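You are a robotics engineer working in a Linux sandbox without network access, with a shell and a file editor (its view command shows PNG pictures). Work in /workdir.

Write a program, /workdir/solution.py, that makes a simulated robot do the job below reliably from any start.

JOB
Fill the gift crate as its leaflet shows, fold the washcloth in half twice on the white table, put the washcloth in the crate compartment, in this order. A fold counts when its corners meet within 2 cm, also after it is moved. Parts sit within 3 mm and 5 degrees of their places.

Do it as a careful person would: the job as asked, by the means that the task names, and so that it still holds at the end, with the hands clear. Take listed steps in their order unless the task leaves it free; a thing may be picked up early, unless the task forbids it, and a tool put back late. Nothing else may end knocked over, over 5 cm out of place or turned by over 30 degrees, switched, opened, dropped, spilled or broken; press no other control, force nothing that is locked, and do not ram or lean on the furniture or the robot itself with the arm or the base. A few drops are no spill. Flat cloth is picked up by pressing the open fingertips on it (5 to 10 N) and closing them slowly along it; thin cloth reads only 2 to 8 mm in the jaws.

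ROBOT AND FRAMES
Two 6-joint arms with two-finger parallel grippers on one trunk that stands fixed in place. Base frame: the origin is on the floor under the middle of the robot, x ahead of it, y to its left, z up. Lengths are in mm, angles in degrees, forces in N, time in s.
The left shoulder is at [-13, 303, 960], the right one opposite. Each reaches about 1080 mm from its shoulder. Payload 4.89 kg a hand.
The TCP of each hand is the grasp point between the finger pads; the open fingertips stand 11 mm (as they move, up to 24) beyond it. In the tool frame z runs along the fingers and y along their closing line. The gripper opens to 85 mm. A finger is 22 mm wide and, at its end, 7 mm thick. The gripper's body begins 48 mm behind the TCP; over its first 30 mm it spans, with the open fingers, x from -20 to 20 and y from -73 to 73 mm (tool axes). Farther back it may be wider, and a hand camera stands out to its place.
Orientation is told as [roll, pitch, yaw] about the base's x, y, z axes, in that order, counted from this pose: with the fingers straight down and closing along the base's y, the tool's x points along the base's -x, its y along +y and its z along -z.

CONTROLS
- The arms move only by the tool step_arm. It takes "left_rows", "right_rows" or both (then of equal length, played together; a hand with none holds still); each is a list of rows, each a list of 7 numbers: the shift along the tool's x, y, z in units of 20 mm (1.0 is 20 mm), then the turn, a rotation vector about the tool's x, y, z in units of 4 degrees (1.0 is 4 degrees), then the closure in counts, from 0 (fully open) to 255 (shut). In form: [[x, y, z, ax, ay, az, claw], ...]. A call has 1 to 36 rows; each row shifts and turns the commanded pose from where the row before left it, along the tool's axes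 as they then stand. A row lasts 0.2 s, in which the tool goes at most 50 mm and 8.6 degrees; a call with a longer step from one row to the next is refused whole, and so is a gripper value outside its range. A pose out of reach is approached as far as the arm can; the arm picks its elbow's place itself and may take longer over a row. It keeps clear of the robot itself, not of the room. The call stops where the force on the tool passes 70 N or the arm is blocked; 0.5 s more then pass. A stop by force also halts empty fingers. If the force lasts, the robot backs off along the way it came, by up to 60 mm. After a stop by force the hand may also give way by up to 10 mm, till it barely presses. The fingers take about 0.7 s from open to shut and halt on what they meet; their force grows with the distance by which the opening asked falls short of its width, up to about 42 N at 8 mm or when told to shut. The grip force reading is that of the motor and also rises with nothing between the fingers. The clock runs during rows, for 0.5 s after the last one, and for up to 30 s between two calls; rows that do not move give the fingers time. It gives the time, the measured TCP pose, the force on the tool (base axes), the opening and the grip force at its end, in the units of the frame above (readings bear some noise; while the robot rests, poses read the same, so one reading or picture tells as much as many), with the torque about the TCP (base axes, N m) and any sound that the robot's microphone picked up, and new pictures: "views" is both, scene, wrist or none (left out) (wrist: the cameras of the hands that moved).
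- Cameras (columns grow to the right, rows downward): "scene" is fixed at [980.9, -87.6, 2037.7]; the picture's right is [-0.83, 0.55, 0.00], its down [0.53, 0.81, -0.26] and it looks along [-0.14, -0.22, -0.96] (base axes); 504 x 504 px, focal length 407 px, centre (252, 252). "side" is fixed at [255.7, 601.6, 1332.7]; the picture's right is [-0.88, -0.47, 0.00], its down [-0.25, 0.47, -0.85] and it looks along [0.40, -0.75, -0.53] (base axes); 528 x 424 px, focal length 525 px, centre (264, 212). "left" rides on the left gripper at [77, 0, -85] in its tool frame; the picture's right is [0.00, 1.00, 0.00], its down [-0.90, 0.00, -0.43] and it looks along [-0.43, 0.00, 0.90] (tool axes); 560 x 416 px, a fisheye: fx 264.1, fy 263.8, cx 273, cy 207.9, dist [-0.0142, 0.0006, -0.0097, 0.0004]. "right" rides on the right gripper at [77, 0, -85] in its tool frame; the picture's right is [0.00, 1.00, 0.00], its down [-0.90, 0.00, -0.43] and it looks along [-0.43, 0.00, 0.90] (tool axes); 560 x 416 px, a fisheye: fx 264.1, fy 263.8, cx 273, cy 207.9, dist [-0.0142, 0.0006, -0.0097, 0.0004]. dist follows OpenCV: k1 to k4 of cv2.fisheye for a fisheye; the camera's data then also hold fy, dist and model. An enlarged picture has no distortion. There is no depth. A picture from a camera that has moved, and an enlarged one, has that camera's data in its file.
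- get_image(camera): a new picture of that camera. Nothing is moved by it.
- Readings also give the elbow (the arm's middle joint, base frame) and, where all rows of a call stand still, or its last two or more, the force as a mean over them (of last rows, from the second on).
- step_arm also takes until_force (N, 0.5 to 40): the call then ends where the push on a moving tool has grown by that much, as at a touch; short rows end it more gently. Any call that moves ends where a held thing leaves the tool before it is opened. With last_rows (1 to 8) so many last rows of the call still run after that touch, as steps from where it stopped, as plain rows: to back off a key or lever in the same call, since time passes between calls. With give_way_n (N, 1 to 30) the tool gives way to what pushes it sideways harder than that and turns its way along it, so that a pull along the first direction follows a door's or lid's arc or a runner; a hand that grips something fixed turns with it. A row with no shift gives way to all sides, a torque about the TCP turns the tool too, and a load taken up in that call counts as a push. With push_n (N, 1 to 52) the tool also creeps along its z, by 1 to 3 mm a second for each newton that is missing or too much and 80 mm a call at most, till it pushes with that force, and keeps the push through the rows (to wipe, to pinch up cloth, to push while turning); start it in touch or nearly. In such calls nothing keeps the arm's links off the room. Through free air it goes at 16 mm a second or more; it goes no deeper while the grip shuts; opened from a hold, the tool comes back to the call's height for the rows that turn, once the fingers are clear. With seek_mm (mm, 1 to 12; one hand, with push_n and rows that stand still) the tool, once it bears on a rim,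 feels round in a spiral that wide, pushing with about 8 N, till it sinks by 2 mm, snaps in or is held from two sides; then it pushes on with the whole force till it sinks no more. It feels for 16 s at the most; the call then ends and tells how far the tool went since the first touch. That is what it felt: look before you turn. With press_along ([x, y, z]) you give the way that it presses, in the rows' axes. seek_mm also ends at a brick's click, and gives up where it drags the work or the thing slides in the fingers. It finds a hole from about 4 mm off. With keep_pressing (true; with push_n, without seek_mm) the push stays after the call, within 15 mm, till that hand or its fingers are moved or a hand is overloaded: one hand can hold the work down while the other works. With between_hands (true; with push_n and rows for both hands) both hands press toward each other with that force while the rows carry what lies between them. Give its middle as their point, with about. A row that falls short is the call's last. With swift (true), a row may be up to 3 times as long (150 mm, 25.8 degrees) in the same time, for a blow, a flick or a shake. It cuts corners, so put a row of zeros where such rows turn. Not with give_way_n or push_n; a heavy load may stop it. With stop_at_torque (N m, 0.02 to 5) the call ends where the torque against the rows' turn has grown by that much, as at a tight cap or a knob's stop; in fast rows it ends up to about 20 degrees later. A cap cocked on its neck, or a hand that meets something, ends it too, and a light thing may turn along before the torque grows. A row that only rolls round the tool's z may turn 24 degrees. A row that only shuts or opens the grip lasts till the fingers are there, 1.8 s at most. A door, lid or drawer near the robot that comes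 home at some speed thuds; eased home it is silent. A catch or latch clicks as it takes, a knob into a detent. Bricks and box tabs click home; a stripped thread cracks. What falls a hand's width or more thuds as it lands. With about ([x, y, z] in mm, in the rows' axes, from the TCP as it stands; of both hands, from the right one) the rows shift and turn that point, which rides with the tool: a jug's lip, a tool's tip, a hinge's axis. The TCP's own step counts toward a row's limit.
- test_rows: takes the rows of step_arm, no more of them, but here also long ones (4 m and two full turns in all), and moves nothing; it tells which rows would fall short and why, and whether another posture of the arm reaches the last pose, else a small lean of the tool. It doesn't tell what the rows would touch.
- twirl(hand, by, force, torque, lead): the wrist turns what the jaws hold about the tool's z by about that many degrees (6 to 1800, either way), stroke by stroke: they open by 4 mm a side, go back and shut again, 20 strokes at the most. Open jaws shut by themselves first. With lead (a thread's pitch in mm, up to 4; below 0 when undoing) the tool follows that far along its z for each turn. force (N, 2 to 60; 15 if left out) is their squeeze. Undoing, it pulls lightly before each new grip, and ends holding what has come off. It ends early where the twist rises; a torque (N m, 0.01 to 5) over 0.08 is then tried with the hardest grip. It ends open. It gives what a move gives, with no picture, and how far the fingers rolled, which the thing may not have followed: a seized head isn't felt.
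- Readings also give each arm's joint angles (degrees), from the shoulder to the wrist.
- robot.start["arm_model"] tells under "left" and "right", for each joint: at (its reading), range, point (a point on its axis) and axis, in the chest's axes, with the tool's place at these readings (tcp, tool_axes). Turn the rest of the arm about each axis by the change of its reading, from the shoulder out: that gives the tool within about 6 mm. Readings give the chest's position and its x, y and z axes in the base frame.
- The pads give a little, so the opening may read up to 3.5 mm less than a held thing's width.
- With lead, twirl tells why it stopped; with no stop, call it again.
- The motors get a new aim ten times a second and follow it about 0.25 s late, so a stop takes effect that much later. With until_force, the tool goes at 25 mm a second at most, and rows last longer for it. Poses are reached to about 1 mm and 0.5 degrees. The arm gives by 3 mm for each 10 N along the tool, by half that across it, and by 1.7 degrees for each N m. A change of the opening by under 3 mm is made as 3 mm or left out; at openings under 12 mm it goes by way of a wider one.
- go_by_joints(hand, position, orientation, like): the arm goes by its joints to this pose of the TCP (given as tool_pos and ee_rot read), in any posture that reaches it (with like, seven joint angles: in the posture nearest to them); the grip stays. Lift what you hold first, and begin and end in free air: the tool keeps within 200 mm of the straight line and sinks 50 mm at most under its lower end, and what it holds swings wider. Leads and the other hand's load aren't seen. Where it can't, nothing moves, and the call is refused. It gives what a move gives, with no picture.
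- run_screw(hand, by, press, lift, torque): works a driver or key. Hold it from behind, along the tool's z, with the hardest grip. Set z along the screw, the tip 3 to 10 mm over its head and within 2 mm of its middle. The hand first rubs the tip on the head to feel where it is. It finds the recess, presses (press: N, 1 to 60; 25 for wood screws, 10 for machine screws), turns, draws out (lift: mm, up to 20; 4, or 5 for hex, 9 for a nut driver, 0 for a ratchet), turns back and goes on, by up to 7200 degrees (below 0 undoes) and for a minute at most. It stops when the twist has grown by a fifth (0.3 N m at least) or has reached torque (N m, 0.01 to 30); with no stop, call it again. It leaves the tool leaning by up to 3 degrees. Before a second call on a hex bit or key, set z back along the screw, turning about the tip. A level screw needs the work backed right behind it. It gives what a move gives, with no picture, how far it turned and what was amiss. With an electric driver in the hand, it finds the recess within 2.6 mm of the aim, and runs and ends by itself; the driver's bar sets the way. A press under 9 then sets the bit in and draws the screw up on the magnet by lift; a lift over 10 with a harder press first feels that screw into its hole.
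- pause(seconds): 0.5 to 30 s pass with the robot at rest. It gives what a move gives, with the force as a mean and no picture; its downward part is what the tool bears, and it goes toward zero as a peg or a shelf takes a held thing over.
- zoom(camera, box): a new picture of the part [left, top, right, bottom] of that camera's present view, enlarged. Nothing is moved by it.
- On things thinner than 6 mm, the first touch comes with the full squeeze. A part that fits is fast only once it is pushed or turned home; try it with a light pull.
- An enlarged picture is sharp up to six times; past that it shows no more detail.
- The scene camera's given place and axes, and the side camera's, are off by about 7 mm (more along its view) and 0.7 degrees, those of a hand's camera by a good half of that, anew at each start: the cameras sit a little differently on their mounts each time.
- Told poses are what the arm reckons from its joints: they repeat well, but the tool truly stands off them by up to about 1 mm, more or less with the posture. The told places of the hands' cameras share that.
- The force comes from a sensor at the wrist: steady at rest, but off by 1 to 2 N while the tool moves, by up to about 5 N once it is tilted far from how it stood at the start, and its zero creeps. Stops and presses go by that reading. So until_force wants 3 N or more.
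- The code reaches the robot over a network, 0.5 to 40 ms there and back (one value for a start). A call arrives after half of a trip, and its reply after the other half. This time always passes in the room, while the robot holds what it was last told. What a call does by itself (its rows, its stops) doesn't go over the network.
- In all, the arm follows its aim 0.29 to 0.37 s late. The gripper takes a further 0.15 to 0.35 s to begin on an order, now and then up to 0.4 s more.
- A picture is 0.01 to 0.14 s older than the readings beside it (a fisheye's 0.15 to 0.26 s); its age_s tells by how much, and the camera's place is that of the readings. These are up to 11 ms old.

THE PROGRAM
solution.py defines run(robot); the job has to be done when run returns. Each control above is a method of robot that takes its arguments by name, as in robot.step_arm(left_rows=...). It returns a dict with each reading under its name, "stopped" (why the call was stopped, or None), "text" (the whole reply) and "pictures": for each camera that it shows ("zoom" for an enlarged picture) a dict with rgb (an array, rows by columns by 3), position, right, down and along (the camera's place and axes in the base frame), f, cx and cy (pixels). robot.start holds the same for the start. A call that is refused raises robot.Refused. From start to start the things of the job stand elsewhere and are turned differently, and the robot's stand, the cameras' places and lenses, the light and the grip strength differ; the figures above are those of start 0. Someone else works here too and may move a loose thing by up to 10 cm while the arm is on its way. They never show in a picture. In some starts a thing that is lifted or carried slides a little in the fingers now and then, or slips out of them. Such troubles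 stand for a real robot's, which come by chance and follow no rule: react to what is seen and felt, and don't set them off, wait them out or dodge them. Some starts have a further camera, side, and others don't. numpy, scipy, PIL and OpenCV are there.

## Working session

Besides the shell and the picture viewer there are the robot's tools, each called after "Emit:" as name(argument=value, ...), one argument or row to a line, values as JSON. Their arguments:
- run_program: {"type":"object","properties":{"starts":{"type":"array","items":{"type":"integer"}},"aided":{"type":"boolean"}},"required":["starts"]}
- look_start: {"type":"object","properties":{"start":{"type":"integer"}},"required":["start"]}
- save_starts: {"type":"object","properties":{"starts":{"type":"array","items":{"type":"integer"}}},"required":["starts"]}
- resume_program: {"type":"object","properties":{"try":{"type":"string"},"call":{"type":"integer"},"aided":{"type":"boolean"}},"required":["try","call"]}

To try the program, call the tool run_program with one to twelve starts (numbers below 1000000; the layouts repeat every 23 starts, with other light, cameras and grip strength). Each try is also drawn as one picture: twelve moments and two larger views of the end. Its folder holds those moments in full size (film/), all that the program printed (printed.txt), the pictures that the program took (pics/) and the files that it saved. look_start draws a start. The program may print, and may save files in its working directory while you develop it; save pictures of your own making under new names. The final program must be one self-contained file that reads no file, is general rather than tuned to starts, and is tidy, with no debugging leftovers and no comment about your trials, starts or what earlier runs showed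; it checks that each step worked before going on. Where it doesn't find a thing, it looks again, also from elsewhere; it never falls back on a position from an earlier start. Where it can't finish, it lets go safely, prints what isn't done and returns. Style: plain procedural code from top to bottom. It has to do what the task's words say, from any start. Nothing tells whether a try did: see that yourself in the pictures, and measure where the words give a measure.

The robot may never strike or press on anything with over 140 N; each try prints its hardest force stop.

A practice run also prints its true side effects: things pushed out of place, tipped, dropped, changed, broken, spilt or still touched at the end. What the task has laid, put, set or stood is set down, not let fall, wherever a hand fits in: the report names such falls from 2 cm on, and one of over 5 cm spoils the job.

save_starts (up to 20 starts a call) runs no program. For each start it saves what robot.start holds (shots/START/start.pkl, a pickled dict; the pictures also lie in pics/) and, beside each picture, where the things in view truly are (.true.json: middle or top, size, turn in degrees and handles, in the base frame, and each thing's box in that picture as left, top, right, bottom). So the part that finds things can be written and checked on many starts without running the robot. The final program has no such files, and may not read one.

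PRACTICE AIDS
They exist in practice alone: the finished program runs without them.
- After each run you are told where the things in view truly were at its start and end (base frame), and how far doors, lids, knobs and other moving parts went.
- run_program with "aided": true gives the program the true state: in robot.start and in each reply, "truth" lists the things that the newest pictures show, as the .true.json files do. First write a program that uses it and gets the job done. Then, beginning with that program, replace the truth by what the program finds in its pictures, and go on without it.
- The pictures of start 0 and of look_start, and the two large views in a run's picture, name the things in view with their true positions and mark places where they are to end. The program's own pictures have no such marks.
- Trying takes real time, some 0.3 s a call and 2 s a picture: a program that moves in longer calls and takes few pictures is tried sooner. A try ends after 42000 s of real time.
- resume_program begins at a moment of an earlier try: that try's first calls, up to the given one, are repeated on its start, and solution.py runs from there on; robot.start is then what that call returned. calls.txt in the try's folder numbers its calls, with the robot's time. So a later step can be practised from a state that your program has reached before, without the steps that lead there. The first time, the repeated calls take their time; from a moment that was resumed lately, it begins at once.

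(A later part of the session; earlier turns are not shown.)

Emit:
run_program(
  starts=[151,152,153,154,155,156,158,159,162,163,164,149],
  aided=true,
)

```text
start 151: the program ran to its end; ended at 1130 s after 564 calls; force stops 0; side effects: none; picture: runs/032_start151/film.png
truly, at the start (base frame, mm): bamboo soap dish middle [725.0, -34.0, 750.0], turned 109.0 degrees; honey soap middle [708.0, -266.0, 752.0], turned -77.0 degrees; bath salts jar middle [649.0, -387.0, 768.0], turned -35.0 degrees; pink bath tablet middle [716.0, -487.0, 752.0], turned -105.0 degrees; bath oil vial middle [824.0, -554.0, 772.0], turned -76.0 degrees; washcloth middle [767.0, 96.0, 756.0], its own corners [[848.0, 123.0, 743.0], [857.0, 11.0, 743.0], [629.0, 122.0, 745.0], [817.0, 216.0, 744.0]], 41% lying open; white table top [980.0, -122.0, 740.0], turned -90.0 degrees; crate compartment top [875.0, -238.0, 746.0], turned -90.0 degrees
truly, at the end (base frame, mm): bamboo soap dish middle [834.0, -391.0, 762.0], turned 90.0 degrees; honey soap middle [834.0, -391.0, 778.0], turned -90.0 degrees; bath salts jar middle [920.0, -378.0, 780.0], turned 171.0 degrees; pink bath tablet middle [920.0, -450.0, 764.0], turned -144.0 degrees; bath oil vial middle [834.0, -465.0, 784.0], turned -101.0 degrees; washcloth middle [712.0, 71.0, 746.0], its own corners [[656.0, -78.0, 743.0], [746.0, 32.0, 743.0], [657.0, 138.0, 743.0], [602.0, 89.0, 674.0]], 60% lying open; white table top [980.0, -122.0, 740.0], turned -90.0 degrees; crate compartment top [875.0, -238.0, 746.0], turned -90.0 degrees; batch card middle [790.0, 540.0, 890.0], turned -87.0 degrees
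Stopped: enough. Not in place: washcloth.

start 152: the program ran to its end; ended at 641 s after 333 calls; force stops 0; side effects: none; picture: runs/032_start152/film.png
truly, at the start (base frame, mm): bamboo soap dish middle [815.0, -105.0, 750.0], turned -73.0 degrees; honey soap middle [766.0, -296.0, 752.0], turned -167.0 degrees; bath salts jar middle [718.0, -430.0, 768.0], turned 126.0 degrees; pink bath tablet middle [746.0, -614.0, 752.0], turned -102.0 degrees; bath oil vial middle [915.0, -626.0, 772.0], turned -144.0 degrees; washcloth middle [860.0, 81.0, 756.0], its own corners [[947.0, 89.0, 748.0], [937.0, -21.0, 743.0], [723.0, 126.0, 743.0], [915.0, 204.0, 744.0]], 41% lying open; white table top [1030.0, -172.0, 740.0], turned -90.0 degrees; crate compartment top [925.0, -288.0, 746.0], turned -90.0 degrees
truly, at the end (base frame, mm): bamboo soap dish middle [890.0, -440.0, 762.0], turned -89.0 degrees; honey soap middle [890.0, -440.0, 778.0], turned 91.0 degrees; bath salts jar middle [974.0, -426.0, 780.0], turned 122.0 degrees; pink bath tablet middle [974.0, -498.0, 764.0], turned -61.0 degrees; bath oil vial middle [889.0, -515.0, 784.0], turned -150.0 degrees; washcloth middle [925.0, -293.0, 758.0], its own corners [[865.0, -362.0, 765.0], [865.0, -364.0, 752.0], [860.0, -358.0, 749.0], [861.0, -356.0, 768.0]], 27% lying open; white table top [1030.0, -172.0, 740.0], turned -90.0 degrees; crate compartment top [928.0, -287.0, 746.0], turned -89.0 degrees; gift crate middle [928.0, -367.0, 757.0], turned -89.0 degrees; gift set leaflet middle [1185.0, -313.0, 873.0], turned -79.0 degrees
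The crate is filled, and the washcloth lies folded in its compartment.

start 153: the program ran to its end; ended at 882 s after 418 calls; force stops 0; side effects: none; picture: runs/032_start153/film.png
truly, at the start (base frame, mm): bamboo soap dish middle [747.0, -79.0, 750.0], turned -126.0 degrees; honey soap middle [766.0, -286.0, 752.0], turned 5.0 degrees; bath salts jar middle [719.0, -357.0, 768.0], turned -110.0 degrees; pink bath tablet middle [800.0, -592.0, 752.0], turned 164.0 degrees; bath oil vial middle [757.0, -433.0, 772.0], turned 37.0 degrees; washcloth middle [883.0, 77.0, 757.0], its own corners [[968.0, 69.0, 752.0], [943.0, -20.0, 743.0], [759.0, 139.0, 744.0], [966.0, 181.0, 744.0]], 40% lying open; white table top [1030.0, -122.0, 740.0], turned -90.0 degrees; crate compartment top [925.0, -238.0, 746.0], turned -90.0 degrees
truly, at the end (base frame, mm): bamboo soap dish middle [892.0, -396.0, 762.0], turned 91.0 degrees; honey soap middle [892.0, -395.0, 778.0], turned -89.0 degrees; bath salts jar middle [976.0, -382.0, 780.0], turned -109.0 degrees; pink bath tablet middle [979.0, -453.0, 764.0], turned -173.0 degrees; bath oil vial middle [892.0, -470.0, 784.0], turned -57.0 degrees; washcloth middle [926.0, -248.0, 759.0], its own corners [[866.0, -317.0, 764.0], [864.0, -316.0, 754.0], [860.0, -313.0, 749.0], [862.0, -312.0, 769.0]], 26% lying open; white table top [1030.0, -122.0, 740.0], turned -90.0 degrees; crate compartment top [929.0, -243.0, 746.0], turned -89.0 degrees; gift crate middle [930.0, -322.0, 757.0], turned -89.0 degrees; gift set leaflet middle [1183.0, -378.0, 873.0], turned -102.0 degrees; batch card middle [840.0, 540.0, 890.0], turned -87.0 degrees
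The crate is filled, and the washcloth lies folded in its compartment.

start 154: the program ran to its end; ended at 924 s after 483 calls; force stops 0; side effects: none; picture: runs/032_start154/film.png
truly, at the start (base frame, mm): bamboo soap dish middle [719.0, 7.0, 750.0], turned -154.0 degrees; honey soap middle [710.0, -274.0, 752.0], turned -170.0 degrees; bath salts jar middle [729.0, -434.0, 768.0], turned -162.0 degrees; pink bath tablet middle [698.0, -358.0, 752.0], turned -132.0 degrees; bath oil vial middle [684.0, -517.0, 772.0], turned -141.0 degrees; washcloth middle [778.0, 126.0, 756.0], its own corners [[860.0, 148.0, 756.0], [865.0, 32.0, 743.0], [636.0, 159.0, 744.0], [828.0, 253.0, 744.0]], 43% lying open; white table top [980.0, -72.0, 740.0], turned -90.0 degrees; crate compartment top [875.0, -188.0, 746.0], turned -90.0 degrees; gift crate middle [875.0, -267.0, 757.0], turned -90.0 degrees
truly, at the end (base frame, mm): bamboo soap dish middle [821.0, -370.0, 762.0], turned 97.0 degrees; honey soap middle [822.0, -371.0, 778.0], turned 97.0 degrees; bath salts jar middle [906.0, -345.0, 780.0], turned -116.0 degrees; pink bath tablet middle [914.0, -417.0, 764.0], turned -90.0 degrees; bath oil vial middle [830.0, -443.0, 784.0], turned -125.0 degrees; washcloth middle [847.0, 103.0, 748.0], its own corners [[712.0, 56.0, 743.0], [923.0, -37.0, 788.0], [763.0, 133.0, 758.0], [847.0, 295.0, 744.0]], 55% lying open; white table top [980.0, -72.0, 740.0], turned -90.0 degrees; crate compartment top [842.0, -213.0, 746.0], turned -83.0 degrees; gift crate middle [852.0, -291.0, 757.0], turned -83.0 degrees; batch card middle [790.0, 590.0, 890.0], turned -87.0 degrees; gift set leaflet middle [1146.0, -310.0, 873.0], turned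 -96.0 degrees
Stopped: enough. Not in place: washcloth.

start 155: the program ran to its end; ended at 830 s after 421 calls; force stops 0; side effects: none; picture: runs/032_start155/film.png
truly, at the start (base frame, mm): bamboo soap dish middle [798.0, -69.0, 750.0], turned 161.0 degrees; honey soap middle [758.0, -293.0, 752.0], turned -104.0 degrees; bath salts jar middle [749.0, -603.0, 768.0], turned -162.0 degrees; pink bath tablet middle [749.0, -448.0, 752.0], turned 108.0 degrees; bath oil vial middle [766.0, -199.0, 772.0], turned 145.0 degrees; washcloth middle [877.0, 147.0, 756.0], its own corners [[952.0, 177.0, 746.0], [967.0, 67.0, 743.0], [736.0, 171.0, 744.0], [922.0, 272.0, 744.0]], 40% lying open; white table top [1030.0, -122.0, 740.0], turned -90.0 degrees; crate compartment top [925.0, -238.0, 746.0], turned -90.0 degrees
truly, at the end (base frame, mm): bamboo soap dish middle [883.0, -391.0, 762.0], turned -90.0 degrees; honey soap middle [884.0, -392.0, 778.0], turned 90.0 degrees; bath salts jar middle [969.0, -378.0, 780.0], turned -106.0 degrees; pink bath tablet middle [969.0, -448.0, 764.0], turned 40.0 degrees; bath oil vial middle [883.0, -465.0, 784.0], turned -124.0 degrees; washcloth middle [822.0, 122.0, 749.0], its own corners [[897.0, 163.0, 743.0], [822.0, 144.0, 743.0], [824.0, 2.0, 744.0], [681.0, 168.0, 743.0]], 58% lying open; white table top [1030.0, -122.0, 740.0], turned -90.0 degrees; crate compartment top [923.0, -238.0, 746.0], turned -90.0 degrees; batch card middle [840.0, 540.0, 890.0], turned -87.0 degrees
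Stopped: enough. Not in place: washcloth.

start 156: the program ran to its end; ended at 729 s after 358 calls; force stops 0; side effects: none; picture: runs/032_start156/film.png
truly, at the start (base frame, mm): bamboo soap dish middle [770.0, -21.0, 750.0], turned 94.0 degrees; honey soap middle [685.0, -241.0, 752.0], turned -94.0 degrees; bath salts jar middle [700.0, -339.0, 768.0], turned 54.0 degrees; pink bath tablet middle [792.0, -513.0, 752.0], turned -151.0 degrees; bath oil vial middle [701.0, -436.0, 772.0], turned 31.0 degrees; washcloth middle [853.0, 149.0, 757.0], its own corners [[945.0, 150.0, 747.0], [936.0, 73.0, 743.0], [713.0, 179.0, 743.0], [904.0, 267.0, 744.0]], 40% lying open; white table top [980.0, -72.0, 740.0], turned -90.0 degrees; crate compartment top [875.0, -188.0, 746.0], turned -90.0 degrees
truly, at the end (base frame, mm): bamboo soap dish middle [837.0, -338.0, 762.0], turned -90.0 degrees; honey soap middle [837.0, -339.0, 778.0], turned -90.0 degrees; bath salts jar middle [922.0, -325.0, 780.0], turned 54.0 degrees; pink bath tablet middle [923.0, -397.0, 764.0], turned -148.0 degrees; bath oil vial middle [836.0, -412.0, 784.0], turned -23.0 degrees; washcloth middle [877.0, -191.0, 759.0], its own corners [[816.0, -258.0, 761.0], [813.0, -256.0, 754.0], [805.0, -252.0, 749.0], [805.0, -247.0, 766.0]], 27% lying open; white table top [980.0, -72.0, 740.0], turned -90.0 degrees; crate compartment top [876.0, -185.0, 746.0], turned -90.0 degrees; gift crate middle [876.0, -265.0, 757.0], turned -90.0 degrees; gift set leaflet middle [1108.0, -230.0, 873.0], turned -94.0 degrees; batch card middle [790.0, 590.0, 890.0], turned -87.0 degrees
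The crate is filled, and the washcloth lies folded in its compartment.

start 158: the program ran to its end; ended at 784 s after 402 calls; force stops 0; side effects: none; picture: runs/032_start158/film.png
truly, at the start (base frame, mm): bamboo soap dish middle [770.0, -34.0, 750.0], turned 62.0 degrees; honey soap middle [752.0, -243.0, 752.0], turned -137.0 degrees; bath salts jar middle [757.0, -372.0, 768.0], turned -45.0 degrees; pink bath tablet middle [760.0, -559.0, 752.0], turned -170.0 degrees; bath oil vial middle [730.0, -467.0, 772.0], turned 9.0 degrees; washcloth middle [825.0, 60.0, 758.0], its own corners [[905.0, 85.0, 744.0], [910.0, -16.0, 743.0], [693.0, 87.0, 744.0], [871.0, 181.0, 743.0]], 39% lying open; white table top [1030.0, -122.0, 740.0], turned -90.0 degrees; crate compartment top [925.0, -238.0, 746.0], turned -90.0 degrees
truly, at the end (base frame, mm): bamboo soap dish middle [886.0, -387.0, 762.0], turned -90.0 degrees; honey soap middle [885.0, -387.0, 778.0], turned -91.0 degrees; bath salts jar middle [972.0, -374.0, 780.0], turned -53.0 degrees; pink bath tablet middle [972.0, -445.0, 764.0], turned -142.0 degrees; bath oil vial middle [885.0, -460.0, 784.0], turned -76.0 degrees; washcloth middle [909.0, -237.0, 759.0], its own corners [[845.0, -295.0, 769.0], [843.0, -303.0, 749.0], [846.0, -306.0, 754.0], [842.0, -296.0, 759.0]], 27% lying open; white table top [1030.0, -122.0, 740.0], turned -90.0 degrees; crate compartment top [927.0, -234.0, 746.0], turned -90.0 degrees; gift crate middle [927.0, -314.0, 757.0], turned -90.0 degrees; gift set leaflet middle [1218.0, -276.0, 873.0], turned -84.0 degrees; batch card middle [840.0, 540.0, 890.0], turned -87.0 degrees
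The crate is filled, and the washcloth lies folded in its compartment.

start 159: the program ran to its end; ended at 923 s after 468 calls; force stops 0; side effects: none; picture: runs/032_start159/film.png
truly, at the start (base frame, mm): bamboo soap dish middle [760.0, 19.0, 750.0], turned 36.0 degrees; honey soap middle [742.0, -475.0, 752.0], turned -5.0 degrees; bath salts jar middle [744.0, -201.0, 768.0], turned -125.0 degrees; pink bath tablet middle [743.0, -391.0, 752.0], turned -177.0 degrees; bath oil vial middle [758.0, -319.0, 772.0], turned 160.0 degrees; washcloth middle [830.0, 200.0, 756.0], its own corners [[911.0, 201.0, 743.0], [893.0, 98.0, 743.0], [707.0, 270.0, 744.0], [902.0, 311.0, 743.0]], 40% lying open; white table top [1030.0, -72.0, 740.0], turned -90.0 degrees; crate compartment top [925.0, -188.0, 746.0], turned -90.0 degrees
truly, at the end (base frame, mm): bamboo soap dish middle [892.0, -341.0, 762.0], turned 90.0 degrees; honey soap middle [893.0, -340.0, 778.0], turned 90.0 degrees; bath salts jar middle [977.0, -326.0, 780.0], turned -118.0 degrees; pink bath tablet middle [977.0, -399.0, 764.0], turned -126.0 degrees; bath oil vial middle [891.0, -415.0, 784.0], turned -112.0 degrees; washcloth middle [776.0, 57.0, 742.0], its own corners [[807.0, -118.0, 743.0], [662.0, 40.0, 659.0], [775.0, 236.0, 743.0], [911.0, 33.0, 796.0]], 78% lying open; white table top [1030.0, -72.0, 740.0], turned -90.0 degrees; crate compartment top [930.0, -187.0, 746.0], turned -90.0 degrees; gift crate middle [931.0, -267.0, 757.0], turned -90.0 degrees; batch card middle [840.0, 590.0, 890.0], turned -87.0 degrees; gift set leaflet middle [1212.0, -208.0, 873.0], turned -82.0 degrees
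Stopped: enough. Not in place: washcloth.

start 162: the program ran to its end; ended at 1020 s after 529 calls; force stops 0; side effects: none; picture: runs/032_start162/film.png
truly, at the start (base frame, mm): bamboo soap dish middle [736.0, -215.0, 750.0], turned -86.0 degrees; honey soap middle [703.0, -386.0, 752.0], turned -83.0 degrees; bath salts jar middle [862.0, -731.0, 768.0], turned 65.0 degrees; pink bath tablet middle [744.0, -728.0, 752.0], turned 180.0 degrees; bath oil vial middle [688.0, -492.0, 772.0], turned 118.0 degrees; washcloth middle [779.0, 17.0, 756.0], its own corners [[854.0, 31.0, 745.0], [850.0, -78.0, 743.0], [650.0, 73.0, 743.0], [846.0, 132.0, 744.0]], 39% lying open; white table top [980.0, -272.0, 740.0], turned -90.0 degrees; crate compartment top [875.0, -388.0, 746.0], turned -90.0 degrees
truly, at the end (base frame, mm): bamboo soap dish middle [836.0, -540.0, 762.0], turned -90.0 degrees; honey soap middle [837.0, -541.0, 778.0], turned -89.0 degrees; bath salts jar middle [921.0, -526.0, 780.0], turned 124.0 degrees; pink bath tablet middle [922.0, -598.0, 764.0], turned -134.0 degrees; bath oil vial middle [836.0, -614.0, 784.0], turned 49.0 degrees; washcloth middle [720.0, -62.0, 746.0], its own corners [[660.0, 66.0, 749.0], [656.0, -195.0, 749.0], [655.0, -197.0, 743.0], [653.0, 79.0, 743.0]], 53% lying open; white table top [980.0, -272.0, 740.0], turned -90.0 degrees; crate compartment top [876.0, -387.0, 746.0], turned -90.0 degrees; batch card middle [790.0, 390.0, 890.0], turned -87.0 degrees; gift crate middle [876.0, -466.0, 757.0], turned -90.0 degrees
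Stopped: enough. Not in place: washcloth.

start 163: the program ran to its end; ended at 899 s after 478 calls; force stops 0; side effects: none; picture: runs/032_start163/film.png
truly, at the start (base frame, mm): bamboo soap dish middle [779.0, -6.0, 750.0], turned 65.0 degrees; honey soap middle [695.0, -178.0, 752.0], turned -125.0 degrees; bath salts jar middle [666.0, -364.0, 768.0], turned 46.0 degrees; pink bath tablet middle [660.0, -441.0, 752.0], turned -105.0 degrees; bath oil vial middle [741.0, -455.0, 772.0], turned 100.0 degrees; washcloth middle [834.0, 189.0, 758.0], its own corners [[918.0, 191.0, 750.0], [907.0, 99.0, 743.0], [715.0, 240.0, 743.0], [897.0, 303.0, 744.0]], 35% lying open; white table top [980.0, -72.0, 740.0], turned -90.0 degrees; crate compartment top [875.0, -188.0, 746.0], turned -90.0 degrees; gift crate middle [875.0, -267.0, 757.0], turned -90.0 degrees
truly, at the end (base frame, mm): bamboo soap dish middle [837.0, -339.0, 762.0], turned -90.0 degrees; honey soap middle [837.0, -338.0, 778.0], turned 90.0 degrees; bath salts jar middle [922.0, -326.0, 780.0], turned 48.0 degrees; pink bath tablet middle [924.0, -398.0, 764.0], turned -134.0 degrees; bath oil vial middle [837.0, -413.0, 784.0], turned 126.0 degrees; washcloth middle [821.0, 91.0, 750.0], its own corners [[904.0, -72.0, 749.0], [831.0, 115.0, 755.0], [901.0, 241.0, 760.0], [690.0, 100.0, 744.0]], 48% lying open; white table top [980.0, -72.0, 740.0], turned -90.0 degrees; crate compartment top [876.0, -186.0, 746.0], turned -90.0 degrees; gift set leaflet middle [1103.0, -200.0, 873.0], turned -93.0 degrees; gift crate middle [876.0, -266.0, 757.0], turned -90.0 degrees; batch card middle [790.0, 590.0, 890.0], turned -87.0 degrees
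Stopped: enough. Not in place: washcloth.

start 164: the program ran to its end; ended at 765 s after 408 calls; force stops 0; side effects: none; picture: runs/032_start164/film.png
truly, at the start (base frame, mm): bamboo soap dish middle [696.0, -9.0, 750.0], turned -51.0 degrees; honey soap middle [706.0, -205.0, 752.0], turned 1.0 degrees; bath salts jar middle [701.0, -285.0, 768.0], turned -41.0 degrees; pink bath tablet middle [784.0, -518.0, 752.0], turned -50.0 degrees; bath oil vial middle [723.0, -437.0, 772.0], turned 60.0 degrees; washcloth middle [840.0, 161.0, 756.0], its own corners [[928.0, 139.0, 743.0], [894.0, 48.0, 743.0], [711.0, 232.0, 743.0], [927.0, 267.0, 743.0]], 43% lying open; white table top [980.0, -72.0, 740.0], turned -90.0 degrees; crate compartment top [875.0, -188.0, 746.0], turned -90.0 degrees
truly, at the end (base frame, mm): bamboo soap dish middle [826.0, -360.0, 762.0], turned -85.0 degrees; honey soap middle [825.0, -360.0, 778.0], turned 95.0 degrees; bath salts jar middle [911.0, -338.0, 780.0], turned -39.0 degrees; pink bath tablet middle [918.0, -409.0, 764.0], turned -37.0 degrees; bath oil vial middle [833.0, -433.0, 784.0], turned 3.0 degrees; washcloth middle [872.0, -194.0, 758.0], its own corners [[809.0, -258.0, 769.0], [811.0, -263.0, 764.0], [811.0, -261.0, 754.0], [808.0, -256.0, 749.0]], 26% lying open; white table top [980.0, -72.0, 740.0], turned -90.0 degrees; crate compartment top [852.0, -204.0, 746.0], turned -85.0 degrees; gift crate middle [859.0, -283.0, 757.0], turned -85.0 degrees; gift set leaflet middle [1150.0, -96.0, 873.0], turned -104.0 degrees; batch card middle [790.0, 590.0, 890.0], turned -87.0 degrees
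The crate is filled, and the washcloth lies folded in its compartment.

start 149: the program ran to its end; ended at 772 s after 406 calls; force stops 0; side effects: none; picture: runs/032_start149/film.png
truly, at the start (base frame, mm): bamboo soap dish middle [712.0, -161.0, 750.0], turned 60.0 degrees; honey soap middle [726.0, -348.0, 752.0], turned 85.0 degrees; bath salts jar middle [710.0, -457.0, 768.0], turned 14.0 degrees; pink bath tablet middle [644.0, -447.0, 752.0], turned 179.0 degrees; bath oil vial middle [719.0, -634.0, 772.0], turned 53.0 degrees; washcloth middle [864.0, 34.0, 757.0], its own corners [[938.0, 84.0, 743.0], [978.0, -5.0, 743.0], [736.0, 22.0, 743.0], [834.0, 168.0, 743.0]], 37% lying open; white table top [980.0, -172.0, 740.0], turned -90.0 degrees; crate compartment top [875.0, -288.0, 746.0], turned -90.0 degrees
truly, at the end (base frame, mm): bamboo soap dish middle [836.0, -437.0, 762.0], turned -91.0 degrees; honey soap middle [835.0, -436.0, 778.0], turned 89.0 degrees; bath salts jar middle [922.0, -426.0, 780.0], turned 20.0 degrees; pink bath tablet middle [921.0, -498.0, 764.0], turned 152.0 degrees; bath oil vial middle [835.0, -512.0, 784.0], turned 42.0 degrees; washcloth middle [743.0, -14.0, 756.0], its own corners [[689.0, 71.0, 743.0], [758.0, -2.0, 743.0], [659.0, -111.0, 743.0], [609.0, 8.0, 742.0]], 38% lying open; white table top [980.0, -172.0, 740.0], turned -90.0 degrees; crate compartment top [881.0, -285.0, 746.0], turned -92.0 degrees; batch card middle [790.0, 490.0, 890.0], turned -87.0 degrees; gift crate middle [879.0, -365.0, 757.0], turned -92.0 degrees
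Stopped: enough. Not in place: washcloth.
```

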